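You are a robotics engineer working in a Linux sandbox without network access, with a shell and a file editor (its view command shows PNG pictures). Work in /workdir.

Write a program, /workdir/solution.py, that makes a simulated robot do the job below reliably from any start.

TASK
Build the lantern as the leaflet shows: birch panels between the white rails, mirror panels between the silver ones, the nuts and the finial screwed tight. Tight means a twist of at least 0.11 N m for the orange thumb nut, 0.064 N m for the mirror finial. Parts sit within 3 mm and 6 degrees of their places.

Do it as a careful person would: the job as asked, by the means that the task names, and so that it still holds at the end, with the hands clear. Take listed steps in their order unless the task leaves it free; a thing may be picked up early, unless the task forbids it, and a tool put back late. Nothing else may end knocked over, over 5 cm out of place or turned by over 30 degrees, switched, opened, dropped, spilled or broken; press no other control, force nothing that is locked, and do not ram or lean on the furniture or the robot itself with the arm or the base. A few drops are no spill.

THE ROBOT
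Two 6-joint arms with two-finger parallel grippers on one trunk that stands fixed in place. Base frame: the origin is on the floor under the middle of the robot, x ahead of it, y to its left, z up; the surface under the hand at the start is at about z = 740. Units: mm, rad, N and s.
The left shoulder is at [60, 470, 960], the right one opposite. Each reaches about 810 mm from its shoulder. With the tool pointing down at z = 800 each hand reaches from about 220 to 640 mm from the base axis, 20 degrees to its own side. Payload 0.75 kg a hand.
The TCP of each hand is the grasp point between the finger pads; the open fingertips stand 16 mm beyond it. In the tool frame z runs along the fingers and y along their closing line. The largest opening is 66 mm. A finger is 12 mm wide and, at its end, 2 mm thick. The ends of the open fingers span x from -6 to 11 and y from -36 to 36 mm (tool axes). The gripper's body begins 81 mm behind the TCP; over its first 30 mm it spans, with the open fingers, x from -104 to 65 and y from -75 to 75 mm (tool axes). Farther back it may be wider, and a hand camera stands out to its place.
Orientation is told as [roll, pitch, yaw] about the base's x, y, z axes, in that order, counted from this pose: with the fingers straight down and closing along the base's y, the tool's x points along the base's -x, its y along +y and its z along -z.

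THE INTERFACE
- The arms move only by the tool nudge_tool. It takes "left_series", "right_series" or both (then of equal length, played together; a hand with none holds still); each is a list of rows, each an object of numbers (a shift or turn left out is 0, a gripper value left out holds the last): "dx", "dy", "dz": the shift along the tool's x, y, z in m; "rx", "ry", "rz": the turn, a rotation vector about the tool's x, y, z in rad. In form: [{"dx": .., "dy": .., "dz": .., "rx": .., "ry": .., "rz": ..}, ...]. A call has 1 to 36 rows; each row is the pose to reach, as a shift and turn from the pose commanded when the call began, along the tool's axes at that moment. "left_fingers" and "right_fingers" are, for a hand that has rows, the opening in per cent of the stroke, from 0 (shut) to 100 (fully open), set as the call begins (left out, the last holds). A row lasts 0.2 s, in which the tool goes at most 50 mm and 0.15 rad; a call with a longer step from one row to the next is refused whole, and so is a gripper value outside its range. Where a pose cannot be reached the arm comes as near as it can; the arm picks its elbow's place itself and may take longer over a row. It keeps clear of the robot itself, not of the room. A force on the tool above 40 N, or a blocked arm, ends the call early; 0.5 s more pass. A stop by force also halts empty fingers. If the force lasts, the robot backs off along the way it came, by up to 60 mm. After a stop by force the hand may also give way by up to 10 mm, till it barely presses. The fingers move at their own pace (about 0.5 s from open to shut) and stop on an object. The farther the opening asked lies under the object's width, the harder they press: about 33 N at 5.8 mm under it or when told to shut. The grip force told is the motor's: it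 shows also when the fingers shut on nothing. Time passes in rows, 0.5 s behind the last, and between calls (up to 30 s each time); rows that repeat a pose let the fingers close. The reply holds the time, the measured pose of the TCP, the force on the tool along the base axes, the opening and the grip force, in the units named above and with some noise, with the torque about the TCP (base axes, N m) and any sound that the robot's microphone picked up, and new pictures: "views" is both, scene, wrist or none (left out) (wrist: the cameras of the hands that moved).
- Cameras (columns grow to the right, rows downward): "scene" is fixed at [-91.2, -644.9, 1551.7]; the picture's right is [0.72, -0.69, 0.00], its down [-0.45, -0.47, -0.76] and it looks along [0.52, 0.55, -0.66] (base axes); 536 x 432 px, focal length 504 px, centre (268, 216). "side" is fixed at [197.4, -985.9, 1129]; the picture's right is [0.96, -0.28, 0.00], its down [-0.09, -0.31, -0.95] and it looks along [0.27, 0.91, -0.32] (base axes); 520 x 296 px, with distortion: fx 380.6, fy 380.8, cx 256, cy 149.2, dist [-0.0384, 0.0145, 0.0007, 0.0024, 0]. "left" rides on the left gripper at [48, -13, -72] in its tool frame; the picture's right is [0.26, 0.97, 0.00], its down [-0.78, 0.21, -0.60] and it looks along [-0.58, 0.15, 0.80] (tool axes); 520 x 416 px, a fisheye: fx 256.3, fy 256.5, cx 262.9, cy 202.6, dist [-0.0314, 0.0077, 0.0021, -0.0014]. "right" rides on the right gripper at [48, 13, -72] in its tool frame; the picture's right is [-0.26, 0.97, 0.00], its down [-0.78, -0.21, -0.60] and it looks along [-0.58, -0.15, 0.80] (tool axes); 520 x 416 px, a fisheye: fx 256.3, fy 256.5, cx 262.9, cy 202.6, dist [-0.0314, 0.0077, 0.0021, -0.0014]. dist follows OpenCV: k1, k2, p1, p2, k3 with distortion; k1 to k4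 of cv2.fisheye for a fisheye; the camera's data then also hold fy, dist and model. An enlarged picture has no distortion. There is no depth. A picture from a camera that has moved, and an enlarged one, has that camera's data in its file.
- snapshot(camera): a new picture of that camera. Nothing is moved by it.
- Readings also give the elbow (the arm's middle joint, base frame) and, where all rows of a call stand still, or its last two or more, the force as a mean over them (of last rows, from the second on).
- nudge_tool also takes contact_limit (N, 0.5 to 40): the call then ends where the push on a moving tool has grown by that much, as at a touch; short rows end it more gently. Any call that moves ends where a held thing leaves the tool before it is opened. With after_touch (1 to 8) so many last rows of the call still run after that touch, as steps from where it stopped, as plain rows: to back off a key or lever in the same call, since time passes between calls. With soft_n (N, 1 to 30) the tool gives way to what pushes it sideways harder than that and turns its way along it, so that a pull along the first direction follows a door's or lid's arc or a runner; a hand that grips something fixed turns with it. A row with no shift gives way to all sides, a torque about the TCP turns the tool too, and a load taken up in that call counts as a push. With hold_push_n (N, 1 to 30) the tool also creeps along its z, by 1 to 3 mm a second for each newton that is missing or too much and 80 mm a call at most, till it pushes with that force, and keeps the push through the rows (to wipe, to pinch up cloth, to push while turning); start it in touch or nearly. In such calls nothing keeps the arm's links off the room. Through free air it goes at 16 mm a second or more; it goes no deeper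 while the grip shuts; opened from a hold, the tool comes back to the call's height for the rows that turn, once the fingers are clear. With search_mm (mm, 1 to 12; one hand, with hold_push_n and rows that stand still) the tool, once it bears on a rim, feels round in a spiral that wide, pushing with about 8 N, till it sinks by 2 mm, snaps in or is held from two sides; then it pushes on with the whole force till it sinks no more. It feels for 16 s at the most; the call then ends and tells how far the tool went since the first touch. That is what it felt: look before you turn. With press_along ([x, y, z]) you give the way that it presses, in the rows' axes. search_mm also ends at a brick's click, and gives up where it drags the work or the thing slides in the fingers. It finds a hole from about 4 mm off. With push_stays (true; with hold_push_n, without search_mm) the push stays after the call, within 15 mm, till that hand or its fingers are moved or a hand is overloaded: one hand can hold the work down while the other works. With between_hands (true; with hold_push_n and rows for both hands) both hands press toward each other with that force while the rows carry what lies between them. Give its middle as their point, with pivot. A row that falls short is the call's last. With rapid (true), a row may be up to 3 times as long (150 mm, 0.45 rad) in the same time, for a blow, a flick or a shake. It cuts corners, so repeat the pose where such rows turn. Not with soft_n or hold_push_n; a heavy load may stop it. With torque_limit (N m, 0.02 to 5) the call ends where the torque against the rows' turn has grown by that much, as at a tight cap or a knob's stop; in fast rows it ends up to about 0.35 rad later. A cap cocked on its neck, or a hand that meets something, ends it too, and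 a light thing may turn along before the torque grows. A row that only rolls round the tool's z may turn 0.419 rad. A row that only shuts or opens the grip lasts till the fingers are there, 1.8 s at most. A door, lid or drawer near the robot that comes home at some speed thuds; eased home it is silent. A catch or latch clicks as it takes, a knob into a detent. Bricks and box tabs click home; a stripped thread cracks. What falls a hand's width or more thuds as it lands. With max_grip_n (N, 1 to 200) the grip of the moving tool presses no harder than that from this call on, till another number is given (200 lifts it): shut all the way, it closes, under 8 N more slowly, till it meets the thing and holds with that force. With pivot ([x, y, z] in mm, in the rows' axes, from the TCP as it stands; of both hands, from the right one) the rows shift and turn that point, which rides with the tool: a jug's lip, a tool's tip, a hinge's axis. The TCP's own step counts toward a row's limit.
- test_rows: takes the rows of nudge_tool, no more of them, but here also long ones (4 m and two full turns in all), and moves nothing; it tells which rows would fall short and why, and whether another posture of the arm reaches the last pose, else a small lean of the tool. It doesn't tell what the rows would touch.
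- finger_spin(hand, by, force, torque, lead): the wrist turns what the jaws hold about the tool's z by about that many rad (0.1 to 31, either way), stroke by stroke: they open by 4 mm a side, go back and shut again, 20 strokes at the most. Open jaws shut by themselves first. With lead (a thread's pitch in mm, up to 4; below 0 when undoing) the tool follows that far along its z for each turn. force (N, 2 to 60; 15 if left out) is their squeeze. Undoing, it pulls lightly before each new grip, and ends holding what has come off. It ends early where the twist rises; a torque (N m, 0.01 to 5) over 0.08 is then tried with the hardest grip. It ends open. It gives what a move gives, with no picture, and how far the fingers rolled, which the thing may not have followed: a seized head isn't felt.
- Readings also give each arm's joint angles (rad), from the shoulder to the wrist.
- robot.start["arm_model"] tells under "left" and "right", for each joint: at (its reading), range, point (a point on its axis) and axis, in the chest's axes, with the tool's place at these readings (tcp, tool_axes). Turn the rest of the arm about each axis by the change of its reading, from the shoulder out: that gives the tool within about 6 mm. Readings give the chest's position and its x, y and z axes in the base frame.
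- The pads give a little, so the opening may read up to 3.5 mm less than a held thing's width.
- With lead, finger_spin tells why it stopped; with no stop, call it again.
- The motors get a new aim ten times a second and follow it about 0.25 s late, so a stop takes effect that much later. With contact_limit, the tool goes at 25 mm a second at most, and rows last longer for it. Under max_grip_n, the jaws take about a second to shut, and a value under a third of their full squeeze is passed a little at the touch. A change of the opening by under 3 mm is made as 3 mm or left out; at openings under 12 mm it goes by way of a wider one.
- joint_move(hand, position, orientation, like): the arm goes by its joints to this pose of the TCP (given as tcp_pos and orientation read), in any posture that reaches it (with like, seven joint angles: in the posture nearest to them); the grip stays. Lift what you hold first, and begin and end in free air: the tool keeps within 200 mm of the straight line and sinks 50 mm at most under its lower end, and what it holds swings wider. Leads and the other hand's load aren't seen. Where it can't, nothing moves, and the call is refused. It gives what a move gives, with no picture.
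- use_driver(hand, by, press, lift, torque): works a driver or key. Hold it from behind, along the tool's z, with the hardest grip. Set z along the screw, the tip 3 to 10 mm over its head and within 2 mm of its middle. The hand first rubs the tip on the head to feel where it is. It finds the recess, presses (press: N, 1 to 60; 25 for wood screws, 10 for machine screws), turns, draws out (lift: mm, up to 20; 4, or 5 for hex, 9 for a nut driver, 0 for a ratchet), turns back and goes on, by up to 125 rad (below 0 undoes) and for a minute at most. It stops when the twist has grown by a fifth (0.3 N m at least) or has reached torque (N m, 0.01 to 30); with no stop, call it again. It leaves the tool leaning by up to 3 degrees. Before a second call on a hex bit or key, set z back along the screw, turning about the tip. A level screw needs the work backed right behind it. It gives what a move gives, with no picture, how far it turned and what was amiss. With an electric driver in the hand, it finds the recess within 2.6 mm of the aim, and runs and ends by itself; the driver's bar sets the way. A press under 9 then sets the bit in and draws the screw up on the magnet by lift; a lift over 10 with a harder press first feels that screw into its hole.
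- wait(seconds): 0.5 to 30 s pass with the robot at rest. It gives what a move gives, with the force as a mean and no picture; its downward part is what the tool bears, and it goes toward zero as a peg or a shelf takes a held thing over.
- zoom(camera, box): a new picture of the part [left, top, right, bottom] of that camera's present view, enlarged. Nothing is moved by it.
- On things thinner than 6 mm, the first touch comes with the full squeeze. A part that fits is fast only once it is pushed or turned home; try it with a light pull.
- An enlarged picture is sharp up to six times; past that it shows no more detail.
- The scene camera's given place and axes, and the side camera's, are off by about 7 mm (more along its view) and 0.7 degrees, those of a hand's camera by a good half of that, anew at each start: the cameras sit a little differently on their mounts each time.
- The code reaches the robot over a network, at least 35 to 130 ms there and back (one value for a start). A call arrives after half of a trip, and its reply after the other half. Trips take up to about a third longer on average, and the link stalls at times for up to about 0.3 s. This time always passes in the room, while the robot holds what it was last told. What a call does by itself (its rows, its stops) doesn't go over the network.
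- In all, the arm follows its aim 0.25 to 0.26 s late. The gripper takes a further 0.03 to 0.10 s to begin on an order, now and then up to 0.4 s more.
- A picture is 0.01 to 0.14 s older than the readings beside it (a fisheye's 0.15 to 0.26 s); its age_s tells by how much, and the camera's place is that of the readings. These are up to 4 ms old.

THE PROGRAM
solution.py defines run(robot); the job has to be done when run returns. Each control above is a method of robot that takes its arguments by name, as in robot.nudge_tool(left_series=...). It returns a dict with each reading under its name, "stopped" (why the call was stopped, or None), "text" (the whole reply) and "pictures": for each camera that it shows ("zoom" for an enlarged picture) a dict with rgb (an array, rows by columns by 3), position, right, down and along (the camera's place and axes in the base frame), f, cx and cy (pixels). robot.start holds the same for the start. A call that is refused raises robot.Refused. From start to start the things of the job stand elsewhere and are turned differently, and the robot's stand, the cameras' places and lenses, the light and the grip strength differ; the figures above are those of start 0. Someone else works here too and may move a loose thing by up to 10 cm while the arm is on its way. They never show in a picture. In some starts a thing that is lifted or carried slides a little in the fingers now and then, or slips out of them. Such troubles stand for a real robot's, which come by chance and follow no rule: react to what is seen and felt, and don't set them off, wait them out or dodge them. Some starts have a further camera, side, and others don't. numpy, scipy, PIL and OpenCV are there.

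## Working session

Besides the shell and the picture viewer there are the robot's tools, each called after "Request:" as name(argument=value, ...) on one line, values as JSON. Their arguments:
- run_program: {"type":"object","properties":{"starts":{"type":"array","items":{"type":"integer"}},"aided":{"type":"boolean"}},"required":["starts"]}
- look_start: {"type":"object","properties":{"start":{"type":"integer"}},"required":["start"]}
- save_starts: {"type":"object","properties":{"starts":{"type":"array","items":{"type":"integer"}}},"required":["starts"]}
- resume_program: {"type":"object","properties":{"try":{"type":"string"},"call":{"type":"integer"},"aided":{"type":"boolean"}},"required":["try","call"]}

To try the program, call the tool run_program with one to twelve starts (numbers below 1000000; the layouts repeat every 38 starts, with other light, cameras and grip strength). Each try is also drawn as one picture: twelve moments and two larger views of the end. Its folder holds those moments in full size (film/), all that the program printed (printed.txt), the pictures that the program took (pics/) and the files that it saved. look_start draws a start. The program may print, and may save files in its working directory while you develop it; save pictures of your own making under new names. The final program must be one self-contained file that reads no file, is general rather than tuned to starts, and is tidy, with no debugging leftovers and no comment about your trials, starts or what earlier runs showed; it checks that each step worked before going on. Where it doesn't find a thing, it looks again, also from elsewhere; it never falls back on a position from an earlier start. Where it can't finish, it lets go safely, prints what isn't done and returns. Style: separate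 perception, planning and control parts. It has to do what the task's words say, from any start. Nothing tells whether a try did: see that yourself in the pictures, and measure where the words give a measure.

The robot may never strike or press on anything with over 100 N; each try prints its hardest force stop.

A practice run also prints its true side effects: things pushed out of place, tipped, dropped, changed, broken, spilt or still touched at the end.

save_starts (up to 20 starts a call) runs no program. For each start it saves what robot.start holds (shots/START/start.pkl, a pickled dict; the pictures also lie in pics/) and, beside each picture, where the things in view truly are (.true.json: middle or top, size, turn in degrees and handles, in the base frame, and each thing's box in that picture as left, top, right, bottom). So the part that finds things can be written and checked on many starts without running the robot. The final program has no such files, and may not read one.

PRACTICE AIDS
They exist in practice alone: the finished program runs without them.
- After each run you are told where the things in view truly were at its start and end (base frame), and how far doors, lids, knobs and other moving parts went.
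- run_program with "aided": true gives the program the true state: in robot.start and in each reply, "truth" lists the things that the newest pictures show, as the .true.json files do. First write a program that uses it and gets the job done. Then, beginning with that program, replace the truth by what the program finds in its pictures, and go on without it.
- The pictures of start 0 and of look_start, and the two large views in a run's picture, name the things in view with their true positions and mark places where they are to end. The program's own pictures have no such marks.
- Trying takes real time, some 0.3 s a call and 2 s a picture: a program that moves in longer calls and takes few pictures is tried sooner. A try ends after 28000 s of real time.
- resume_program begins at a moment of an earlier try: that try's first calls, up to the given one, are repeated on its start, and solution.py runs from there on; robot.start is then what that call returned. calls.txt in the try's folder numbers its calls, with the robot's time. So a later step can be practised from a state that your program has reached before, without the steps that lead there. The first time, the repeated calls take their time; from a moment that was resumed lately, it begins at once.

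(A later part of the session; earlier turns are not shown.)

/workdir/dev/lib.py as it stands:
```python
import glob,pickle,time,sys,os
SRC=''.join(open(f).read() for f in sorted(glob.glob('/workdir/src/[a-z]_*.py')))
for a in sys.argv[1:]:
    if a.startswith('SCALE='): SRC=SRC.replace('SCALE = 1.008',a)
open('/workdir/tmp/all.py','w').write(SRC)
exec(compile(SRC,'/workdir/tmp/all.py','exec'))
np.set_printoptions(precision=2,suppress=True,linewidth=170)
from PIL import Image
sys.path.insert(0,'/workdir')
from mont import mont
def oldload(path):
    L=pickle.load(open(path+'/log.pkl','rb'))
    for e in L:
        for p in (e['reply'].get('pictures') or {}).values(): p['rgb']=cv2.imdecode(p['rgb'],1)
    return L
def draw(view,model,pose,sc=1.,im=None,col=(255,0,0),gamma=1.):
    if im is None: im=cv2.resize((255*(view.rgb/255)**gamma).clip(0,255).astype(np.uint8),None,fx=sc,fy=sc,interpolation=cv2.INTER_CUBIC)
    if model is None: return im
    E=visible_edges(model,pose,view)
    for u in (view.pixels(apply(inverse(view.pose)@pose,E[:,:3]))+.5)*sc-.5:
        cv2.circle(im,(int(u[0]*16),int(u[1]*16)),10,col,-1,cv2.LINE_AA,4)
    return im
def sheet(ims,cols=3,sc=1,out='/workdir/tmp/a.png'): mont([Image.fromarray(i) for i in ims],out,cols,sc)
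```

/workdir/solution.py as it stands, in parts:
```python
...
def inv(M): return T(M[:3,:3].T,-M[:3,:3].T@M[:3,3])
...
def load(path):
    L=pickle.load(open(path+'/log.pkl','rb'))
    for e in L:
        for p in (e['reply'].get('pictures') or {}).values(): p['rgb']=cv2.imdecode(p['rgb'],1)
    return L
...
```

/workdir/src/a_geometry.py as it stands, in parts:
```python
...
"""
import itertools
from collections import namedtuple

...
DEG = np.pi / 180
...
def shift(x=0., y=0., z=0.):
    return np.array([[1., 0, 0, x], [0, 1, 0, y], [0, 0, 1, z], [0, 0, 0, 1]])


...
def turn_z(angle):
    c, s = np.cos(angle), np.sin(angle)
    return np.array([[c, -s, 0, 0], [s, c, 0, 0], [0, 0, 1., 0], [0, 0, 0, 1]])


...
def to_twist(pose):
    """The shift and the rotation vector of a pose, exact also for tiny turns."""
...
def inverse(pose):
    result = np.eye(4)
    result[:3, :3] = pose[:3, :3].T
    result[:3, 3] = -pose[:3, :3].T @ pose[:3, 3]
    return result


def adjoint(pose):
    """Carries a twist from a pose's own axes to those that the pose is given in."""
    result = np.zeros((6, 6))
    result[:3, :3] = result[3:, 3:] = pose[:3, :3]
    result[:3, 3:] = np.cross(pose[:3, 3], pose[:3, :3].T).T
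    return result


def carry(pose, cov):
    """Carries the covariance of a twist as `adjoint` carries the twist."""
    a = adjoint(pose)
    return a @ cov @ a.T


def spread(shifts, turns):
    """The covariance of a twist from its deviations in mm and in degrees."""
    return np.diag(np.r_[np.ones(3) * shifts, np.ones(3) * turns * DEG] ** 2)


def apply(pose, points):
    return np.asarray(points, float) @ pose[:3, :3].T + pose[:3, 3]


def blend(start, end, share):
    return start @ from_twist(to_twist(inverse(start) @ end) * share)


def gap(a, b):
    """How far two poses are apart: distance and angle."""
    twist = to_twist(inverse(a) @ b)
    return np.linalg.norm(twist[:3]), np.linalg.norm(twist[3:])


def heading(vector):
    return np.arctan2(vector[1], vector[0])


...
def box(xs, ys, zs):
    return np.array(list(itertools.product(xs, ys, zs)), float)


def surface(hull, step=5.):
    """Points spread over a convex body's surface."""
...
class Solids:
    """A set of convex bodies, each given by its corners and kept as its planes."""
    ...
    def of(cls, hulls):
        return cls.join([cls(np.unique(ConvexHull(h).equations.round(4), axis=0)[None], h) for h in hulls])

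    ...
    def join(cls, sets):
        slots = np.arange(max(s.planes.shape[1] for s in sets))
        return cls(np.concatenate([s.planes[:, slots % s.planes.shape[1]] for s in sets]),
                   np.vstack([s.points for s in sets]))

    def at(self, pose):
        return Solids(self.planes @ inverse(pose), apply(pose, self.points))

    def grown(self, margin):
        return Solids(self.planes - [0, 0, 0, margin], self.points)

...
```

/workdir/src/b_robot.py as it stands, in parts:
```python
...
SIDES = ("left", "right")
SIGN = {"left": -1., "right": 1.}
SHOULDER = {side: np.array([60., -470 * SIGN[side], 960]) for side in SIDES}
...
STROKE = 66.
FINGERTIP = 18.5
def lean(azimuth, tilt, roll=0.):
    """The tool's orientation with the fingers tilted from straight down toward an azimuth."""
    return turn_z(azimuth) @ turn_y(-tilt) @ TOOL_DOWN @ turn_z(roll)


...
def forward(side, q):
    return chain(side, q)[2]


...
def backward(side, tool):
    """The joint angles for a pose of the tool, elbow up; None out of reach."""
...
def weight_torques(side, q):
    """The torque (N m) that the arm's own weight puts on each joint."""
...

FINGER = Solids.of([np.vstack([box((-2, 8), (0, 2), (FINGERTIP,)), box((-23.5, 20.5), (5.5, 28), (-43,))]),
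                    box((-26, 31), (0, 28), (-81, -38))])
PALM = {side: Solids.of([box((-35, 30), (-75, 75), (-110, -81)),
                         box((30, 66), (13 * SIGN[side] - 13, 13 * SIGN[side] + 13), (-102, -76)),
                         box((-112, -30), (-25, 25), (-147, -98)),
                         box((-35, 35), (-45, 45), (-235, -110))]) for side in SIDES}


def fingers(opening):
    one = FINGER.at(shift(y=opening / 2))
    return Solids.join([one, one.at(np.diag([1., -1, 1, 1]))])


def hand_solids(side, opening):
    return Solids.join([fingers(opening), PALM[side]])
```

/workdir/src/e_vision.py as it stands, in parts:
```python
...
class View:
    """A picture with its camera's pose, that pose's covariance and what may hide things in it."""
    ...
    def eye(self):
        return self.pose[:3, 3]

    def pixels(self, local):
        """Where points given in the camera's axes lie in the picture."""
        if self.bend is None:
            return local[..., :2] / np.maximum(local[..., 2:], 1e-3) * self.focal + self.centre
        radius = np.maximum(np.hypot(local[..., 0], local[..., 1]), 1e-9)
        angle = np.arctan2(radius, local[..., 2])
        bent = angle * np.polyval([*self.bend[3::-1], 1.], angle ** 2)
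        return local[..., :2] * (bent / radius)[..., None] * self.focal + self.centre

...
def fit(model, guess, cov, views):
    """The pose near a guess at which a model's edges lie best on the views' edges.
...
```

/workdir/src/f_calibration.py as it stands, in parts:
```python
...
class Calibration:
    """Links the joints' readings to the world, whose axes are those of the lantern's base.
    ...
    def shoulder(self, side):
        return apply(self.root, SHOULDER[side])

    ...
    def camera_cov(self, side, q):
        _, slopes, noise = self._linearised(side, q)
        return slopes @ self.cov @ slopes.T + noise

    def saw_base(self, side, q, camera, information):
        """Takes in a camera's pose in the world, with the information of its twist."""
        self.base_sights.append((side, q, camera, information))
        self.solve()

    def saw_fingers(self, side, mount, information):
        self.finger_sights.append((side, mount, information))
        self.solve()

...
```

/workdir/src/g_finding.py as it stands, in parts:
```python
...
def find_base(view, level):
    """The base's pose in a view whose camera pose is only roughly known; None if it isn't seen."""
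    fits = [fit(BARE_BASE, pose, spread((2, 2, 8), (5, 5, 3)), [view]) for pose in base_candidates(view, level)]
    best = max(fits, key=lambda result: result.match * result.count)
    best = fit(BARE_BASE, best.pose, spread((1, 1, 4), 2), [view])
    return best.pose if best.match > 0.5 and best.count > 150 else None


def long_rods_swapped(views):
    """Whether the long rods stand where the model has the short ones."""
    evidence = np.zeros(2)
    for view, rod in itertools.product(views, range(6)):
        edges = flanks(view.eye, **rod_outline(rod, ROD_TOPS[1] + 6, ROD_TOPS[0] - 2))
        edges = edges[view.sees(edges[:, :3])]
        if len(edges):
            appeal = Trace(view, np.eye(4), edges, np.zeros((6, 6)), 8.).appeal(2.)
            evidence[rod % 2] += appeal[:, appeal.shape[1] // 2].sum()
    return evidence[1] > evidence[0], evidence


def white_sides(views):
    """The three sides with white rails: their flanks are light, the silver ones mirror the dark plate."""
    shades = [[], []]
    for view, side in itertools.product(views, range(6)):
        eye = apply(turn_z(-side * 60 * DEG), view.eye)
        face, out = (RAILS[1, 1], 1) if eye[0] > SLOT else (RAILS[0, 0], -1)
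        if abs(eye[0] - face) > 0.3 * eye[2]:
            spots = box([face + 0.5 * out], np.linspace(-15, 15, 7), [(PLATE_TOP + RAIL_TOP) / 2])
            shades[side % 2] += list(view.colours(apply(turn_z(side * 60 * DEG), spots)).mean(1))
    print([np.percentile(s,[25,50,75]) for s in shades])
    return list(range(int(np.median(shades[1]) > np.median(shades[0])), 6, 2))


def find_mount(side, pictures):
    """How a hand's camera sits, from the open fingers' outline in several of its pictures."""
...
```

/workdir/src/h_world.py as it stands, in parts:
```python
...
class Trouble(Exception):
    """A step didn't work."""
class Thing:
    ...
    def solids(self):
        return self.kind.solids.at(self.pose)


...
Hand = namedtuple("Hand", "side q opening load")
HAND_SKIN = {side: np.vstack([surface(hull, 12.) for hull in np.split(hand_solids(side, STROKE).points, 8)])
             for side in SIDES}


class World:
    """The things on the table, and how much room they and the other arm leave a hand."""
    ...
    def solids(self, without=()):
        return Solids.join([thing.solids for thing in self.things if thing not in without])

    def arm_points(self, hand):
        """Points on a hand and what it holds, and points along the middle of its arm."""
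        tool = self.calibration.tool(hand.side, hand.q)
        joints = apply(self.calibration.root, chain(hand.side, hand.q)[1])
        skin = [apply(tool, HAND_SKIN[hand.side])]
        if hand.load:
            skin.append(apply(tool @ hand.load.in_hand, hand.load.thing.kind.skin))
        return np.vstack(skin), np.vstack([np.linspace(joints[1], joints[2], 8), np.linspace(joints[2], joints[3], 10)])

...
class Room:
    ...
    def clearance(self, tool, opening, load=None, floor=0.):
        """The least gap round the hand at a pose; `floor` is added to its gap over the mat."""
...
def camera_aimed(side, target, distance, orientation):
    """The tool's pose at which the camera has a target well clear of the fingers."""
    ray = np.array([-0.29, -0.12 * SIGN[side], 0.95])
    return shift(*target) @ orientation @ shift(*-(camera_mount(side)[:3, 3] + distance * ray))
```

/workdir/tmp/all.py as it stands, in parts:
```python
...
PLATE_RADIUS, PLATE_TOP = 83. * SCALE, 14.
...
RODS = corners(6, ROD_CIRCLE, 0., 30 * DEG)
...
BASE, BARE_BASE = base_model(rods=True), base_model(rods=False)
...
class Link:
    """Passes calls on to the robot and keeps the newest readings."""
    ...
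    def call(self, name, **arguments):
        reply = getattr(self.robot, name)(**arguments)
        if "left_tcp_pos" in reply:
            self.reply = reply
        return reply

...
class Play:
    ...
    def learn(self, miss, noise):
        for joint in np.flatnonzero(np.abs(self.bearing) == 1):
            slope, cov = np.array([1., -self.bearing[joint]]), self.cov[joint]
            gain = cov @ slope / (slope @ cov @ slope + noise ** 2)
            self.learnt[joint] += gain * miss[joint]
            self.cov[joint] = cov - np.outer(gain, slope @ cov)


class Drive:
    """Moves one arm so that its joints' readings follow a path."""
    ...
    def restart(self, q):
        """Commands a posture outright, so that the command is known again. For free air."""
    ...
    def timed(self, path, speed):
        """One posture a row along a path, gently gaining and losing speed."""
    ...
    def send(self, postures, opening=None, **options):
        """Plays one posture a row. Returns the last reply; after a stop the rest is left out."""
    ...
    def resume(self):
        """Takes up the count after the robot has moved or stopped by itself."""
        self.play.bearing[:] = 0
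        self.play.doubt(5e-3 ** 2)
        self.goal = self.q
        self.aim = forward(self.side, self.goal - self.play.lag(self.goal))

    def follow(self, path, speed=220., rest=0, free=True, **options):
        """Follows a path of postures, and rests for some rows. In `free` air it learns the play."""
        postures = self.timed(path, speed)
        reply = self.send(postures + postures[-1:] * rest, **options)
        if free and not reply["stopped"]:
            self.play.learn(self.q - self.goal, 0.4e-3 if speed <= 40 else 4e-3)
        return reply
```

```bash
cd /workdir/src
python3 - <<'E'
s=open('b_robot.py').read()
s=s.replace('''                    box((-26, 31), (0, 28), (-81, -38))])''','''                    np.vstack([box((-24, 20), (2, 28), (-81, -41)), box((30,), (2, 28), (-64, -52))])])''')
s=s.replace('''FINGER = Solids.of([np.vstack([box((-2, 8), (0, 2), (FINGERTIP,)), box((-23.5, 20.5), (5.5, 28), (-43,))]),
                    np.vstack([box((-24, 20), (2, 28), (-81, -41)), box((30,), (2, 28), (-64, -52))])])
PALM = {side: Solids.of([box((-35, 30), (-75, 75), (-110, -81)),
                         box((30, 66), (13 * SIGN[side] - 13, 13 * SIGN[side] + 13), (-102, -76)),
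                         box((-112, -30), (-25, 25), (-147, -98)),
                         box((-35, 35), (-45, 45), (-235, -110))]) for side in SIDES}
''','''FINGER_HULLS = [np.vstack([box((-2, 8), (0, 2), (FINGERTIP,)), box((-23.5, 20.5), (5.5, 28), (-43,))]),
                np.vstack([box((-24, 20), (2, 28), (-81, -41)), box((30,), (2, 28), (-64, -52))])]
PALM_HULLS = {side: [box((-35, 30), (-75, 75), (-110, -81)),
                     box((30, 66), (13 * SIGN[side] - 13, 13 * SIGN[side] + 13), (-102, -76)),
                     box((-112, -30), (-25, 25), (-147, -98)),
                     box((-35, 35), (-45, 45), (-235, -110))] for side in SIDES}
FINGER = Solids.of(FINGER_HULLS)
PALM = {side: Solids.of(PALM_HULLS[side]) for side in SIDES}
FINGER_SKIN = np.vstack([surface(hull, 10.) for hull in FINGER_HULLS])
PALM_SKIN = {side: np.vstack([surface(hull, 14.) for hull in PALM_HULLS[side]]) for side in SIDES}
''')
s+='''

def hand_skin(side, opening):
    one = FINGER_SKIN + [0, opening / 2, 0]
    return np.vstack([one, one * [1, -1, 1], PALM_SKIN[side]])
'''
open('b_robot.py','w').write(s)
s=open('h_world.py').read()
s=s.replace('''HAND_SKIN = {side: np.vstack([surface(hull, 12.) for hull in np.split(hand_solids(side, STROKE).points, 8)])
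             for side in SIDES}
''','')
s=s.replace("HAND_SKIN[hand.side]","hand_skin(hand.side, hand.opening)")
s+='''

def bearing_from(room, target):
    """The azimuth in which a hand's shoulder has a place."""
    return heading(np.asarray(target) - room.calibration.shoulder(room.side))


def look_posture(room, target, distance, swing=0., tilt=0., roll=0.):
    """A free posture for looking at a place, as near as may be to the one wished for; or None."""
    changes = itertools.product((0, 25, -25, 50, -50), (0, 8, -8, 16, 24, 32, 40, 50), (0, 40, 90))
    for aside, lower, back in sorted(changes, key=lambda c: abs(c[0]) / 2 + abs(c[1]) + c[2] / 4):
        orientation = lean(bearing_from(room, target) + swing + aside * DEG, tilt + lower * DEG, roll)
        tool = camera_aimed(room.side, target, distance + back, orientation)
        q = room.readings(tool)
        if q is not None and room.clearance(tool, STROKE) > 20:
            return q
    return None
'''
open('h_world.py','w').write(s)
s=open('e_vision.py').read()
s=s.replace('''    def pixels(self, local):''','''    def among(self, solids):
        """The same view with more that may hide things."""
        view = copy.copy(self)
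        view.blockers = Solids.join([self.blockers, solids])
        return view

    def pixels(self, local):''')
open('e_vision.py','w').write(s)
s=open('a_geometry.py').read()
s=s.replace("import itertools\n","import copy\nimport itertools\n")
open('a_geometry.py','w').write(s)
s=open('g_finding.py').read()
s=s.replace("    print([np.percentile(s,[25,50,75]) for s in shades])\n","").replace("return evidence[1] > evidence[0], evidence","return evidence[1] > evidence[0]")
open('g_finding.py','w').write(s)
E
cat > l_arm.py <<'E'


class Arm:
    """One arm with its hand and camera, working in the world's axes."""

    SLOW = 30.

    def __init__(self, link, side, world):
        self.link, self.side, self.world = link, side, world
        self.drive = Drive(link, side)
        self.lens = View(link.robot.start["pictures"][side])
        self.other = self.load = None

    @property
    def calibration(self):
        return self.world.calibration

    @property
    def tool(self):
        return self.calibration.tool(self.side, self.drive.q)

    @property
    def goal(self):
        return self.calibration.tool(self.side, self.drive.goal)

    @property
    def hand(self):
        return Hand(self.side, self.drive.q, self.drive.opening, self.load)

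    def room(self, *without, alone=False):
        return self.world.room(self.side, None if alone else self.other.hand, without)

    def readings(self, tool):
        q = self.calibration.readings(self.side, tool)
        if q is None:
            raise Trouble("a pose is out of reach")
        return q

    def line(self, *tools):
        """The postures along straight lines through poses of the tool."""
        path = []
        for start, end in zip((self.goal, *tools), tools):
            count = int(max(np.array(gap(start, end)) / [8, 0.05])) + 1
            path += [self.readings(blend(start, end, step / count)) for step in range(1, count + 1)]
        return path

    def glide(self, *tools, **options):
        return self.drive.follow(self.line(*tools), **options)

    def travel(self, q, opening=None, **options):
        """Goes to a posture by a free way."""
        widest = max(self.drive.opening, opening or 0)
        route = self.room().route(self.drive.goal, q, widest, self.load)
        if route is None:
            raise Trouble("no free way for the %s arm" % self.side)
        reply = self.drive.follow(route, opening=opening, **options)
        if reply["stopped"]:
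            raise Trouble("the %s arm was stopped on its way" % self.side)
        return reply

    def settle(self, tool, point, tolerance=0.45, tries=3, way=(0, 0, -1)):
        """Brings a point of the hand exactly to its place, every joint ready to go on along `way`.

        Each joint comes up from the side that it will keep moving to, so that its friction is
        taken up. Returns by how much the point is off across that way.
        """
        way = np.array(way, float)
        q, back = self.readings(tool), self.readings(shift(*-5 * way) @ tool)
        onward = np.where(q >= back, 1., -1.)
        run_up = q - onward * np.maximum(np.abs(q - back), 3.5e-3)
        for _ in range(tries):
            postures = self.drive.timed([run_up - onward * 3e-3], 80.)
            self.drive.send(postures + [run_up] + list(np.linspace(run_up, q, 4)[1:]))
            self.drive.play.learn(self.drive.q - q, 0.4e-3)
            miss = apply(self.tool, point) - apply(tool, point)
            miss = np.linalg.norm(miss - way * (miss @ way))
            note("settle", self.side, miss, (self.drive.q - q) * 1e3, onward)
            if miss < tolerance:
                break
        return miss

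    def _view(self, picture):
        q = self.drive.q
        tool = self.calibration.tool(self.side, q)
        blockers = [fingers(self.drive.opening).grown(1.5).at(tool),
                    hand_solids(self.other.side, self.other.drive.opening).grown(1.5).at(self.other.tool)]
        view = View(picture, tool @ self.calibration.mount[self.side], self.calibration.camera_cov(self.side, q),
                    Solids.join(blockers))
        view.side, view.q = self.side, q
        return view

    def wide_picture(self):
        return self.link.call("snapshot", camera=self.side)["pictures"][self.side]

    def wide_view(self):
        return self._view(self.wide_picture())

    def close_view(self, points):
        """An enlarged view that takes in the given points, as far as the camera can."""
        pixels = self.lens.pixels(apply(inverse(self.calibration.camera(self.side, self.drive.q)), points))
        size = np.array(self.lens.rgb.shape[1::-1])
        low, high = np.clip(pixels.min(0), 0, size), np.clip(pixels.max(0), 0, size)
        half = np.clip((high - low).max() / 2 + 6, 42, size.min() / 2)
        middle = np.clip((low + high) / 2, half, size - half)
        frame = np.r_[middle - half, middle + half].tolist()
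        return self._view(self.link.call("zoom", camera=self.side, box=frame)["pictures"]["zoom"])
E
cat > m_start.py <<'E'


# ======================================================================
# The job: getting one's bearings
# ======================================================================

MAT_LEVEL = 750.
# Swing, tilt and roll of the tool (degrees) and the camera's distance for the views of the base.
CALIBRATION_VIEWS = ((0, 15, 0, 250), (0, 15, 70, 230), (-10, 25, 130, 230), (35, 30, -20, 240),
                     (0, 15, -70, 230), (-35, 30, 20, 240), (0, 42, 0, 250))


class Bench:
    """Both arms, and what is known about the table."""

    def __init__(self, robot):
        self.link = Link(robot)
        self.world = World(Calibration(shift(450, 0, MAT_LEVEL)))
        self.arms = {side: Arm(self.link, side, self.world) for side in SIDES}
        self.arms["left"].other, self.arms["right"].other = self.arms["right"], self.arms["left"]
        self.white_sides = None

    @property
    def calibration(self):
        return self.world.calibration

    @staticmethod
    def high_posture(side, swing, reach, tilt):
        """A posture high over the table, swung from straight ahead toward the other arm."""
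        azimuth = SIGN[side] * swing * DEG
        place = SHOULDER[side] + [reach * np.cos(azimuth), reach * np.sin(azimuth), 50]
        return backward(side, shift(*place) @ lean(azimuth, tilt * DEG))

    def park(self, arm):
        arm.travel(self.high_posture(arm.side, 25, 330, 5))

    def wake(self):
        for side, arm in self.arms.items():
            arm.drive.restart(self.high_posture(side, 25, 330, 5))

    def spot_base(self, arm):
        """Looks for the base from high up. Returns the view, and the base's pose in it."""
        for swing, reach, tilt in ((52, 520, 20), (35, 500, 15), (70, 540, 25), (50, 400, 10), (52, 600, 35)):
            arm.drive.follow([self.high_posture(arm.side, swing, reach, tilt)], opening=STROKE, rest=2)
            view = arm.wide_view()
            view.cov = np.zeros((6, 6))
            base = find_base(view, 0.)
            if base is not None:
                return view, base
        raise Trouble("the base isn't to be seen")

    def adopt_base(self, view, base):
        """Makes the base's axes the world's, with the long rods where the model has them."""
        view = copy.copy(view)
        view.pose, view.blockers = inverse(base) @ view.pose, view.blockers.at(inverse(base))
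        if long_rods_swapped([view]):
            base = base @ turn_z(60 * DEG)
        base = inverse(self.calibration.root) @ base
        self.world.calibration = Calibration(shift(*base[:2, 3], MAT_LEVEL) @ turn_z(heading(base[:2, 0])))

    def anchor(self, view, without=()):
        """Corrects a view's camera pose by the base in it, and learns from that. True if it could."""
        probe = view.among(self.world.solids([self.world.things[0], *without])) if len(self.world.things) > 1 + len(without) else copy.copy(view)
        probe.cov = np.zeros((6, 6))
        result = fit(BASE, np.eye(4), carry(view.pose, view.cov), [probe])
        note("anchor", view.side, result.match, result.count, to_twist(result.pose) / [1, 1, 1, DEG, DEG, DEG])
        if result.match < 0.5 or result.count < 50:
            return False
        view.pose, view.blockers = inverse(result.pose) @ view.pose, view.blockers.at(inverse(result.pose))
        view.cov = carry(inverse(view.pose), result.cov)
        self.calibration.saw_base(view.side, view.q, view.pose,
                                  adjoint(view.pose).T @ result.information @ adjoint(view.pose))
        return True

    def calibrate(self, arm, first):
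        """Shows an arm's camera the base from several sides. Returns those views."""
        view, base = self.spot_base(arm)
        camera = inverse(base) @ view.pose
        if first:
            self.adopt_base(view, base)
        expected = self.calibration.camera(arm.side, view.q)
        camera = min((turn_z(k * 60 * DEG) @ camera for k in range(6)), key=lambda pose: gap(pose, expected)[1])
        self.calibration.saw_base(arm.side, view.q, camera, np.linalg.inv(carry(inverse(camera), spread(0.6, 0.4))))
        views, pictures = [], []
        for swing, tilt, roll, distance in CALIBRATION_VIEWS:
            q = look_posture(arm.room(), (0, 0, PLATE_TOP), distance, *np.array([swing, tilt, roll]) * DEG)
            if q is not None:
                arm.travel(q, rest=1)
                pictures.append(arm.wide_picture())
                view = arm._view(pictures[-1])
                if self.anchor(view):
                    views.append(view)
        mount = find_mount(arm.side, pictures) if len(views) >= 4 else None
        if mount is None:
            raise Trouble("the %s camera could not be calibrated" % arm.side)
        self.calibration.saw_fingers(arm.side, *mount)
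        return views
E
cd /workdir
cat > dev/harness.py <<'E'


# ---------------- development harness ----------------
import os, pickle, time, traceback, io, sys, json
cv2.setNumThreads(1)
np.set_printoptions(precision=2, suppress=True, linewidth=200)
START = int(os.getcwd().rsplit('start', 1)[1]) if 'start' in os.getcwd() else -1
class Dev:
    calls = 0; t = 0.; truth = None; t0 = time.time()
def note(*a):
    with open('log.txt', 'a') as f:
        f.write('%4d %6.1f ' % (Dev.calls, Dev.t) + ' '.join('%.2f' % x if isinstance(x, (float, np.floating)) else str(x) for x in a) + '\n')
class Pick(pickle.Pickler):
    def persistent_id(s, o):
        if isinstance(o, Spy): return '@robot'
        if isinstance(o, (type, Model)) or callable(o):
            for k, v in globals().items():
                if v is o and (not isinstance(o, type) or o.__module__ == __name__): return k
class Unpick(pickle.Unpickler):
    def persistent_load(s, k): return Dev.robot if k == '@robot' else globals()[k]
def dump(name, obj):
    with open(name, 'wb') as f: Pick(f).dump(obj)
def undump(name):
    with open(name, 'rb') as f: return Unpick(f).load()
def keep(tag, **k):
    with open('keep.pkl', 'ab') as f: Pick(f).dump(dict(k, tag=tag, call=Dev.calls))
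def kept(run):
    out = []
    with open(run + '/keep.pkl', 'rb') as f:
        while f.peek(1): out.append(Unpick(f).load())
    return out
def _slim(self):
    d = dict(self.__dict__); d['rgb'] = cv2.imencode('.png', np.rint(self.rgb).clip(0, 255).astype(np.uint8), [cv2.IMWRITE_PNG_COMPRESSION, 1])[1]; return d
def _fat(self, d):
    self.__dict__.update(d); self.rgb = cv2.imdecode(d['rgb'], 1).astype(np.float32)
View.__getstate__, View.__setstate__ = _slim, _fat
View.__copy__ = lambda self: (v := object.__new__(View), v.__dict__.update(self.__dict__))[0]
class Spy:
    def __init__(s, robot):
        s.r = robot; s.start = robot.start; s.Refused = robot.Refused; Dev.robot = s; Dev.truth = robot.start.get('truth')
    def __getattr__(s, n):
        def f(**a):
            Dev.calls += 1
            r = getattr(s.r, n)(**a); Dev.t = r.get('t', Dev.t); Dev.truth = r.get('truth') or Dev.truth
            extra = [l for l in r['text'].split('\n') if not l.startswith(('t:', 'left_', 'right_', 'chest', 'left joints', 'right joints'))]
            if n not in ('zoom', 'snapshot') and (extra or r['stopped']): note('TEXT', n, r['stopped'], ' | '.join(extra)[:600])
            with open('calls.pkl', 'ab') as g: pickle.dump((Dev.calls, n, a, {k: v for k, v in r.items() if k not in ('pictures', 'text')}), g)
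            return r
        return f
Dev.robot = None
def checkpoint(obj, name=''):
    dump('cp%04d.pkl' % Dev.calls, obj); note('CHECKPOINT', name, 'cpu', time.process_time(), 'wall', time.time() - Dev.t0)
def resumed(robot):
    if robot.start['t'] < 0.5: return None
    path = open('/workdir/tmp/resume.txt').read().strip()
    Dev.calls = int(path[-8:-4]); obj = undump(path); note('RESUMED', path)
    return obj
def truth(bench, name):
    return [(apply(bench.calibration.root, t['centre']), t) for t in Dev.truth if name in t['name']]
def run(robot):
    robot = Spy(robot)
    try: main(robot)
    except Exception:
        note(traceback.format_exc()); print(traceback.format_exc()[-400:])
    note('END cpu', time.process_time(), 'wall', time.time() - Dev.t0)
E
cat > dev/e5.py <<'E'
def main(robot):
    start_truth = robot.start['truth']
    b = Bench(robot); b.wake(); views = []
    for side in ('right', 'left'):
        views += b.calibrate(b.arms[side], side == 'right'); b.park(b.arms[side])
    b.white_sides = white_sides(views); note('white', b.white_sides, long_rods_swapped(views), b.calibration.values[36:])
    keep('calib', views=views, truth=start_truth, root=b.calibration.root)
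    checkpoint(b)
    cal = b.calibration; R = cal.root.copy(); R[:3, 3] = 0
    for side, spots in (('right', ((-80, -150), (70, -170), (50, -360), (-100, -330))), ('left', ((-90, 170), (70, 190), (70, 340), (-90, 320)))):
        arm = b.arms[side]
        for x, y in spots:
            q = look_posture(arm.room(), apply(R, (x, y, 0)), 300, 0, -5 * DEG)
            if q is None: note('no look', x, y); continue
            arm.travel(q, rest=1); keep('survey', view=arm.wide_view())
        Dev.truth = start_truth + [t for t in (Dev.truth or []) if t['name'] not in [s['name'] for s in start_truth]]
        T = list(Dev.truth)
        names = ('candle', 'roof', 'frame', 'nut', 'finial') if side == 'right' else ('post', 'birch', 'mirror')
        for name in names:
            Dev.truth = T; c = truth(b, name)
            if name == 'finial' and not c: X = truth(b, 'nut')[0][0] * [0, 0, 1] + apply(R, (-55, -265, 0))
            elif not c: continue
            else: X = max(c, key=lambda e: e[1]['centre'][1])[0]
            rad = dict(candle=45, roof=60, frame=90, nut=22, finial=45, post=55, birch=58, mirror=58)[name]
            tall = name in ('post', 'birch', 'mirror')
            for sw, ti, ro in ((0, -10, 0), (-60, 15, 0), (60, 15, 0), (0, 22, 0), (0, 30, 150)):
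                arm2 = arm.room(); arm2.points = np.vstack([arm2.points, box(np.arange(-300, 300, 20), np.arange(-500, 500, 20), [95 if tall else 55]) @ R[:3, :3].T])
                q = look_posture(arm2, X, 210 if rad > 50 else 180, sw * DEG, ti * DEG, ro * DEG)
                if q is None: note('no look', name, sw); continue
                arm.travel(q, rest=1); keep('part', name=name, X=X, view=arm.close_view(X + np.vstack([np.eye(3), -np.eye(3)]) * rad))
        rng = np.random.default_rng(1)
        for k in range(4):
            X = RODS[k + 1] + [0, 0, 215]
            for tilt in np.arange(15 + 10 * k, 80, 5):
                tool = shift(*X) @ lean(bearing_from(arm.room(), X) + rng.uniform(-.5, .5), tilt * DEG)
                if arm.room().readings(tool) is not None: break
            else: continue
            note('servo', side, tilt, arm.readings(tool))
            arm.travel(arm.readings(shift(z=12) @ tool))
            for j in range(2):
                t2 = shift(*rng.normal(0, 1, 3)) @ tool; P = apply(inverse(t2), X - [0, 0, 60])
                arm.settle(t2, P, 0.2, 3)
                for dz in (8, 16, 40):
                    arm.glide(shift(z=-dz) @ t2, speed=30, free=False)
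                    note('down', dz, apply(arm.tool, P) - apply(shift(z=-dz) @ t2, P), (arm.drive.q - arm.drive.goal) * 1e3)
            note('learnt', arm.drive.play.learnt.T * 1e3, weight_torques(side, arm.drive.q))
        b.park(arm)
E
cat > build.sh <<'E'
#!/bin/bash
cd /workdir; cat src/[a-z]_*.py dev/harness.py dev/$1.py > solution.py; python3 -m pyflakes solution.py 2>/dev/null | head; python3 -c "exec(open('solution.py').read())"
E
chmod +x build.sh; ./build.sh e5
cat >> dev/lib.py <<'E'
exec(open('/workdir/dev/harness.py').read())
def note(*a): print(' '.join('%.2f' % x if isinstance(x, (float, np.floating)) else str(x) for x in a))
np.set_printoptions(precision=2,suppress=True,linewidth=170)
E
```

```text
(no output)
```

Request:
run_program(starts=[0,5,3,14], aided=true)

```text
start 0: the program ran to its end; ended at 420 s after 239 calls; force stops 0; side effects: none; picture: runs/007_start0/film.png
truly, at the start (base frame, mm): battery candle middle [299.0, -51.0, 787.0], turned 45.0 degrees; silver post middle [315.0, 135.0, 797.0], turned -90.0 degrees; birch panel middle [470.0, 145.0, 797.0], turned -90.0 degrees; silver post middle [315.0, 215.0, 797.0], turned -90.0 degrees; mirror panel middle [555.0, 185.0, 797.0], turned -90.0 degrees; silver post middle [315.0, 295.0, 797.0], turned -90.0 degrees; birch panel middle [470.0, 235.0, 797.0], turned -90.0 degrees; silver post middle [375.0, 175.0, 797.0], turned -90.0 degrees; mirror panel middle [555.0, 275.0, 797.0], turned -90.0 degrees; silver post middle [375.0, 255.0, 797.0], turned -90.0 degrees; birch panel middle [470.0, 325.0, 797.0], turned -90.0 degrees; silver post middle [375.0, 335.0, 797.0], turned -90.0 degrees; mirror panel middle [555.0, 365.0, 797.0], turned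 -90.0 degrees; top frame middle [461.0, -408.0, 754.0], turned 102.0 degrees; lantern roof middle [504.0, -227.0, 774.0], turned -132.0 degrees; orange thumb nut middle [315.0, -255.0, 760.0], turned -90.0 degrees
truly, at the end (base frame, mm): battery candle middle [299.0, -51.0, 787.0], turned 45.0 degrees; silver post middle [315.0, 135.0, 797.0], turned -90.0 degrees; birch panel middle [470.0, 145.0, 797.0], turned -90.0 degrees; silver post middle [315.0, 215.0, 797.0], turned -90.0 degrees; mirror panel middle [555.0, 185.0, 797.0], turned -90.0 degrees; silver post middle [315.0, 295.0, 797.0], turned -90.0 degrees; birch panel middle [470.0, 235.0, 797.0], turned -90.0 degrees; silver post middle [375.0, 175.0, 797.0], turned -90.0 degrees; mirror panel middle [555.0, 275.0, 797.0], turned -90.0 degrees; silver post middle [375.0, 255.0, 797.0], turned -90.0 degrees; birch panel middle [470.0, 325.0, 797.0], turned -90.0 degrees; silver post middle [375.0, 335.0, 797.0], turned -90.0 degrees; mirror panel middle [555.0, 365.0, 797.0], turned -90.0 degrees; top frame middle [461.0, -408.0, 754.0], turned 102.0 degrees; lantern roof middle [504.0, -227.0, 774.0], turned -132.0 degrees; orange thumb nut middle [315.0, -255.0, 760.0], turned -90.0 degrees

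start 5: the program ran to its end; ended at 436 s after 239 calls; force stops 0; side effects: none; picture: runs/007_start5/film.png
truly, at the start (base frame, mm): battery candle middle [411.0, -150.0, 787.0], turned 163.0 degrees; silver post middle [415.0, 185.0, 797.0], turned -90.0 degrees; birch panel middle [570.0, 195.0, 797.0], turned -90.0 degrees; silver post middle [415.0, 265.0, 797.0], turned -90.0 degrees; mirror panel middle [655.0, 235.0, 797.0], turned -90.0 degrees; silver post middle [415.0, 345.0, 797.0], turned -90.0 degrees; birch panel middle [570.0, 285.0, 797.0], turned -90.0 degrees; silver post middle [475.0, 225.0, 797.0], turned -90.0 degrees; mirror panel middle [655.0, 325.0, 797.0], turned -90.0 degrees; silver post middle [475.0, 305.0, 797.0], turned -90.0 degrees; birch panel middle [570.0, 375.0, 797.0], turned -90.0 degrees; silver post middle [475.0, 385.0, 797.0], turned -90.0 degrees; mirror panel middle [655.0, 415.0, 797.0], turned -90.0 degrees; top frame middle [585.0, -382.0, 754.0], turned -60.0 degrees; lantern roof middle [616.0, -198.0, 774.0], turned 4.0 degrees; orange thumb nut middle [415.0, -205.0, 760.0], turned -90.0 degrees
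truly, at the end (base frame, mm): battery candle middle [411.0, -150.0, 787.0], turned 163.0 degrees; silver post middle [415.0, 185.0, 797.0], turned -90.0 degrees; birch panel middle [570.0, 195.0, 797.0], turned -90.0 degrees; silver post middle [415.0, 265.0, 797.0], turned -90.0 degrees; mirror panel middle [655.0, 235.0, 797.0], turned -90.0 degrees; silver post middle [415.0, 345.0, 797.0], turned -90.0 degrees; birch panel middle [570.0, 285.0, 797.0], turned -90.0 degrees; silver post middle [475.0, 225.0, 797.0], turned -90.0 degrees; mirror panel middle [655.0, 325.0, 797.0], turned -90.0 degrees; silver post middle [475.0, 305.0, 797.0], turned -90.0 degrees; birch panel middle [570.0, 375.0, 797.0], turned -90.0 degrees; silver post middle [475.0, 385.0, 797.0], turned -90.0 degrees; mirror panel middle [655.0, 415.0, 797.0], turned -90.0 degrees; top frame middle [585.0, -382.0, 754.0], turned -60.0 degrees; lantern roof middle [616.0, -198.0, 774.0], turned 4.0 degrees; orange thumb nut middle [415.0, -205.0, 760.0], turned -90.0 degrees

start 3: the program ran to its end; ended at 438 s after 243 calls; force stops 0; side effects: none; picture: runs/007_start3/film.png
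truly, at the start (base frame, mm): battery candle middle [290.0, 61.0, 787.0], turned 87.0 degrees; silver post middle [315.0, 285.0, 797.0], turned -90.0 degrees; birch panel middle [470.0, 295.0, 797.0], turned -90.0 degrees; silver post middle [315.0, 365.0, 797.0], turned -90.0 degrees; mirror panel middle [555.0, 335.0, 797.0], turned -90.0 degrees; silver post middle [315.0, 445.0, 797.0], turned -90.0 degrees; birch panel middle [470.0, 385.0, 797.0], turned -90.0 degrees; silver post middle [375.0, 325.0, 797.0], turned -90.0 degrees; mirror panel middle [555.0, 425.0, 797.0], turned -90.0 degrees; silver post middle [375.0, 405.0, 797.0], turned -90.0 degrees; birch panel middle [470.0, 475.0, 797.0], turned -90.0 degrees; silver post middle [375.0, 485.0, 797.0], turned -90.0 degrees; mirror panel middle [555.0, 515.0, 797.0], turned -90.0 degrees; top frame middle [447.0, -302.0, 754.0], turned 131.0 degrees; lantern roof middle [453.0, -14.0, 774.0], turned -7.0 degrees; orange thumb nut middle [315.0, -105.0, 760.0], turned -90.0 degrees
truly, at the end (base frame, mm): battery candle middle [290.0, 61.0, 787.0], turned 87.0 degrees; silver post middle [315.0, 285.0, 797.0], turned -90.0 degrees; birch panel middle [470.0, 295.0, 797.0], turned -90.0 degrees; silver post middle [315.0, 365.0, 797.0], turned -90.0 degrees; mirror panel middle [555.0, 335.0, 797.0], turned -90.0 degrees; silver post middle [315.0, 445.0, 797.0], turned -90.0 degrees; birch panel middle [470.0, 385.0, 797.0], turned -90.0 degrees; silver post middle [375.0, 325.0, 797.0], turned -90.0 degrees; mirror panel middle [555.0, 425.0, 797.0], turned -90.0 degrees; silver post middle [375.0, 405.0, 797.0], turned -90.0 degrees; birch panel middle [470.0, 475.0, 797.0], turned -90.0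 degrees; silver post middle [375.0, 485.0, 797.0], turned -90.0 degrees; mirror panel middle [555.0, 515.0, 797.0], turned -90.0 degrees; top frame middle [447.0, -302.0, 754.0], turned 131.0 degrees; lantern roof middle [453.0, -14.0, 774.0], turned -7.0 degrees; orange thumb nut middle [315.0, -105.0, 760.0], turned -90.0 degrees

start 14: the program ran to its end; ended at 447 s after 239 calls; force stops 0; side effects: none; picture: runs/007_start14/film.png
truly, at the start (base frame, mm): battery candle middle [430.0, -266.0, 787.0], turned 43.0 degrees; silver post middle [365.0, 85.0, 797.0], turned -90.0 degrees; birch panel middle [520.0, 95.0, 797.0], turned -90.0 degrees; silver post middle [365.0, 165.0, 797.0], turned -90.0 degrees; mirror panel middle [605.0, 135.0, 797.0], turned -90.0 degrees; silver post middle [365.0, 245.0, 797.0], turned -90.0 degrees; birch panel middle [520.0, 185.0, 797.0], turned -90.0 degrees; silver post middle [425.0, 125.0, 797.0], turned -90.0 degrees; mirror panel middle [605.0, 225.0, 797.0], turned -90.0 degrees; silver post middle [425.0, 205.0, 797.0], turned -90.0 degrees; birch panel middle [520.0, 275.0, 797.0], turned -90.0 degrees; silver post middle [425.0, 285.0, 797.0], turned -90.0 degrees; mirror panel middle [605.0, 315.0, 797.0], turned -90.0 degrees; top frame middle [512.0, -446.0, 754.0], turned -90.0 degrees; lantern roof middle [583.0, -235.0, 774.0], turned -20.0 degrees; orange thumb nut middle [365.0, -305.0, 760.0], turned -90.0 degrees
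truly, at the end (base frame, mm): battery candle middle [430.0, -266.0, 787.0], turned 43.0 degrees; silver post middle [365.0, 85.0, 797.0], turned -90.0 degrees; birch panel middle [520.0, 95.0, 797.0], turned -90.0 degrees; silver post middle [365.0, 165.0, 797.0], turned -90.0 degrees; mirror panel middle [605.0, 135.0, 797.0], turned -90.0 degrees; silver post middle [365.0, 245.0, 797.0], turned -90.0 degrees; birch panel middle [520.0, 185.0, 797.0], turned -90.0 degrees; silver post middle [425.0, 125.0, 797.0], turned -90.0 degrees; mirror panel middle [605.0, 225.0, 797.0], turned -90.0 degrees; silver post middle [425.0, 205.0, 797.0], turned -90.0 degrees; birch panel middle [520.0, 275.0, 797.0], turned -90.0 degrees; silver post middle [425.0, 285.0, 797.0], turned -90.0 degrees; mirror panel middle [605.0, 315.0, 797.0], turned -90.0 degrees; top frame middle [512.0, -446.0, 754.0], turned -90.0 degrees; lantern roof middle [583.0, -235.0, 774.0], turned -20.0 degrees; orange thumb nut middle [365.0, -305.0, 760.0], turned -90.0 degrees
```

```bash
cd /workdir; grep -h -E "END|CHECK|TEXT|Trace|no look|white" runs/007_start*/log.txt | cut -c1-220 | head -40; grep -E "servo|settle|down|learnt" runs/007_start14/log.txt | head -60; ls runs/007_start0/pics | wc -l; du -sh runs/007_start0
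```

```text
  38   65.6 white [1, 3, 5] False [442.18 -16.39 748.63   1.06]
  38   65.6 CHECKPOINT  cpu 4.85 wall 129.80
 239  419.6 END cpu 10.27 wall 768.47
  38   70.2 white [1, 3, 5] False [493.92 -63.05 751.     1.05]
  38   70.2 CHECKPOINT  cpu 4.62 wall 132.15
 239  447.4 END cpu 10.16 wall 798.88
  42   77.7 white [1, 3, 5] False [437.03 134.03 750.67   1.05]
  42   77.7 CHECKPOINT  cpu 5.49 wall 151.12
 243  438.0 END cpu 10.91 wall 797.74
  38   67.9 white [1, 3, 5] False [538.94  30.04 750.07   1.05]
  38   67.9 CHECKPOINT  cpu 4.72 wall 133.52
 239  436.3 END cpu 10.18 wall 789.70
  97  185.3 servo right 15 [0.85 0.64 0.95 0.02 1.32 0.01]
 100  193.7 settle right 1.61 [-2.5  -3.06  9.19 -0.39 -8.84 -4.38] [ 1.  1.  1.  1. -1. -1.]
 101  195.8 settle right 0.45 [ 0.71 -0.98  2.77 -0.66 -4.03  2.04] [ 1.  1.  1.  1. -1. -1.]
 102  197.9 settle right 0.14 [  0.43   5.11 -12.16  -0.52  11.61   0.09] [ 1.  1.  1.  1. -1. -1.]
 103  199.3 down 8 [-0.38  0.44 -1.55] [ 0.81  3.4  -1.58 -0.31  2.64 -1.98]
 104  200.9 down 16 [-0.31  0.53 -1.02] [ 0.75  1.82 -0.29  0.26  1.44 -2.19]
 105  202.7 down 40 [-0.28  0.75 -1.23] [ 1.07  2.7  -1.25  0.59  2.14 -4.73]
 106  205.2 settle right 0.35 [-0.43  0.56 -0.54 -0.51  0.29  2.16] [ 1.  1.  1.  1. -1. -1.]
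 107  207.2 settle right 0.61 [ 0.94  0.52 -1.38 -0.23 -0.35 -2.69] [ 1.  1.  1.  1. -1. -1.]
 108  209.3 settle right 0.43 [-1.06  0.55  1.39  0.98 -0.74 -0.47] [ 1.  1.  1.  1. -1. -1.]
 109  210.7 down 8 [-0.43 -0.   -0.37] [-1.09 -0.18  1.32  2.23  0.34 -0.73]
 110  212.2 down 16 [-0.63  0.46 -0.21] [-0.39 -1.11  2.34  2.29  0.56 -1.  ]
 111  214.1 down 40 [-0.17  0.45  0.42] [-0.33 -0.8  -0.05  2.76  1.37 -3.97]
 111  214.1 learnt [[-0.05 -0.23 -2.72 -2.75  0.33  2.35]
 111  214.1 servo right 25 [ 0.79  0.34  1.48 -0.04  0.91  0.16]
 113  217.4 settle right 0.54 [ 0.42  1.77  0.6  -0.85  1.04  4.82] [ 1.  1.  1. -1. -1.  1.]
 114  219.2 settle right 0.59 [ 0.05 -2.63  4.44 -3.12 -3.7   4.82] [ 1.  1.  1. -1. -1.  1.]
 115  221.1 settle right 0.66 [ 0.2   3.06 -4.68  1.99  3.07 -5.95] [ 1.  1.  1. -1. -1.  1.]
 116  222.5 down 8 [0.17 0.8  0.54] [ 0.43 -0.25 -1.71  2.81  2.49  0.68]
 117  223.9 down 16 [0.37 1.17 0.38] [ 0.6   0.33 -2.16  4.39  2.58  0.93]
 118  225.8 down 40 [ 0.05  1.53 -0.36] [ 0.79  0.26  0.28  5.65  0.84 -0.48]
 119  228.2 settle right 0.78 [-0.16 -2.07  4.5  -1.98 -2.62  3.34] [ 1.  1.  1. -1. -1.  1.]
 120  230.1 settle right 0.45 [-1.81 -1.89 -0.79  7.33  1.18 -5.4 ] [ 1.  1.  1. -1. -1.  1.]
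 121  231.9 settle right 0.53 [ 1.69  3.61 -5.98 -1.78  6.16  0.31] [ 1.  1.  1. -1. -1.  1.]
 122  233.4 down 8 [-0.02  1.08 -0.79] [  2.29  -3.29   9.11  -1.08 -10.09  -1.57]
 123  234.8 down 16 [-0.02  1.25 -0.58] [ 2.26 -3.36  8.44 -0.05 -9.17 -2.52]
 124  236.7 down 40 [ 0.24  1.43 -0.56] [ 2.49 -2.87  7.99  0.63 -9.93 -4.28]
 124  236.7 learnt [[-0.78  2.56 -7.56  1.69  8.5  -2.52]
 124  236.7 servo right 35 [ 0.71  0.34  1.55 -0.21  0.7   0.4 ]
 126  240.1 settle right 0.37 [ 1.7  -2.13  5.9  -9.18 -8.52 10.37] [ 1.  1.  1. -1. -1.  1.]
 127  242.1 settle right 1.27 [ -4.94  -0.81   0.75  16.38   2.48 -17.88] [ 1.  1.  1. -1. -1.  1.]
 128  244.0 settle right 1.42 [ 5.36  0.94 -1.29 -9.68  4.18  9.96] [ 1.  1.  1. -1. -1.  1.]
 129  245.2 down 8 [1.03 1.42 0.37] [ 3.21  1.72 -4.51  0.38  4.19  0.35]
 130  246.5 down 16 [ 1.29  1.6  -0.41] [ 2.53  3.2  -4.38  4.62  2.31 -4.39]
 131  248.3 down 40 [ 1.09  1.41 -0.19] [  1.11   2.24  -3.84   9.86   1.74 -11.26]
 132  250.8 settle right 1.37 [-4.42 -0.1  -0.72  6.51 -1.46 -2.78] [ 1.  1.  1. -1. -1.  1.]
 133  252.6 settle right 0.30 [  2.71  -1.1    2.71 -12.53  -3.13  10.98] [ 1.  1.  1. -1. -1.  1.]
 134  254.4 settle right 0.45 [-1.83 -0.29  0.56  8.66  0.13 -9.69] [ 1.  1.  1. -1. -1.  1.]
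 135  255.7 down 8 [0.53 1.01 0.67] [  0.47   0.9   -4.99   8.4    5.52 -10.98]
 136  256.9 down 16 [ 0.21  0.92 -0.57] [  0.39   2.13  -2.95   7.22   3.47 -10.79]
 137  258.8 down 40 [ 0.85  1.34 -0.08] [  0.69   2.37  -5.19  11.8    4.47 -13.89]
 137  258.8 learnt [[-2.34  0.28 -2.42  1.48  1.29 -0.62]
 137  258.8 servo right 45 [ 0.71  0.49  1.38 -0.38  0.57  0.57]
 139  262.1 settle right 0.39 [ 0.38  1.05 -5.37  3.99  5.88 -2.87] [ 1.  1.  1. -1. -1.  1.]
 140  263.9 settle right 0.90 [-0.94  0.91 -0.42  2.33 -4.68 -2.96] [ 1.  1.  1. -1. -1.  1.]
 141  265.8 settle right 0.19 [ 1.13  1.47 -0.56 -6.15  0.43  3.94] [ 1.  1.  1. -1. -1.  1.]
 142  267.2 down 8 [0.14 1.08 0.27] [ 2.27 -0.93  0.54 -1.82  1.27  0.74]
 143  268.4 down 16 [0.83 1.65 0.52] [ 2.2   0.36 -3.41  7.39  3.41 -7.23]
 144  270.3 down 40 [0.52 2.77 0.14] [  2.48  -1.78   1.2   13.72  -0.34 -13.17]
 145  272.7 settle right 0.69 [-3.16 -2.39  2.86  9.92 -3.31 -9.08] [ 1.  1.  1. -1. -1.  1.]
 146  274.5 settle right 0.81 [  4.37  -0.08   1.33 -18.92  -0.45  20.89] [ 1.  1.  1. -1. -1.  1.]
 147  276.4 settle right 0.97 [ 0.29 -1.15  2.83 -9.56 -0.05 10.53] [ 1.  1.  1. -1. -1.  1.]
 148  277.6 down 8 [ 0.51 -0.64  0.91] [ 0.5   1.53 -5.38 -3.63  4.62  3.66]
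 149  278.9 down 16 [ 0.61 -0.51  0.36] [ 0.37  1.83 -3.79 -3.56  1.96  4.  ]
 150  280.7 down 40 [ 0.58  0.3  -0.08] [ 0.55  1.77 -3.23  4.24  1.53 -6.62]
 150  280.7 learnt [[ 0.06 -0.41  4.92 -1.22 -5.6   2.83]
 189  353.3 servo left 20 [ 0.96  0.89  0.52 -0.1   1.44  0.47]
 191  360.1 settle left 0.17 [ -0.09   4.17 -12.33   0.74   7.87  -1.83] [ 1. -1.  1. -1. -1.  1.]
 192  361.6 down 8 [0.16 0.41 0.99] [-0.43 -4.24  4.78  1.55 -1.34 -5.06]
 193  363.0 down 16 [-0.46 -0.52  0.59] [-0.42  2.63 -6.77  2.35  2.08 -7.45]
136
46M	runs/007_start0
```

```bash
cd /workdir; cat > dev/e6.py <<'E'
def main(robot):
    b = Bench(robot); b.wake(); arm = b.arms['right']; d = arm.drive
    q0 = np.array([0.71, 0.2, 1.4, -0.21, 0.7, 0.4])
    d.follow([q0], rest=3)
    def raw(aims, **k):
        rows = [dict(zip(("dx", "dy", "dz", "rx", "ry", "rz"), (to_twist(inverse(d.aim) @ a) / [1e3, 1e3, 1e3, 1, 1, 1]).tolist())) for a in aims]
        b.link.call('nudge_tool', right_series=rows, **k); d.aim = aims[-1]
    A0 = d.aim.copy(); qc = backward('right', A0)
    def seq(name, f, n=26, hold=0):
        raw([f(-12)] * 2); raw([f(k) for k in (-8, -4, 0)])
        for k in range(1, n):
            raw([f(k)] * (1 + hold)); e = to_twist(inverse(d.aim) @ forward('right', d.q))
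            note(name, k, (d.q - backward('right', d.aim)) * 1e3, e[:3], e[3:] * 1e3)
    J = lambda v: (lambda k: forward('right', qc + np.array(v) * 1e-3 * k))
    m = START // 38
    if m == 0: seq('j4', J([0, 0, 0, 2, 0, 0])); seq('j46', J([0, 0, 0, 2, 0, -2]))
    if m == 1: seq('z', lambda k: shift(z=-.5 * k) @ A0); seq('all', J([1, 1, 1, 1, 1, 1]))
    if m == 2: seq('j5', J([0, 0, 0, 0, 2, 0])); seq('j235', J([0, .7, -2, 0, 2, 0]))
    if m == 3: seq('j6', J([0, 0, 0, 0, 0, 2])); seq('j146hold', J([.7, 0, 0, -2, 0, 2]), hold=3, n=18)
E
./build.sh e6
```

```text
(no output)
```

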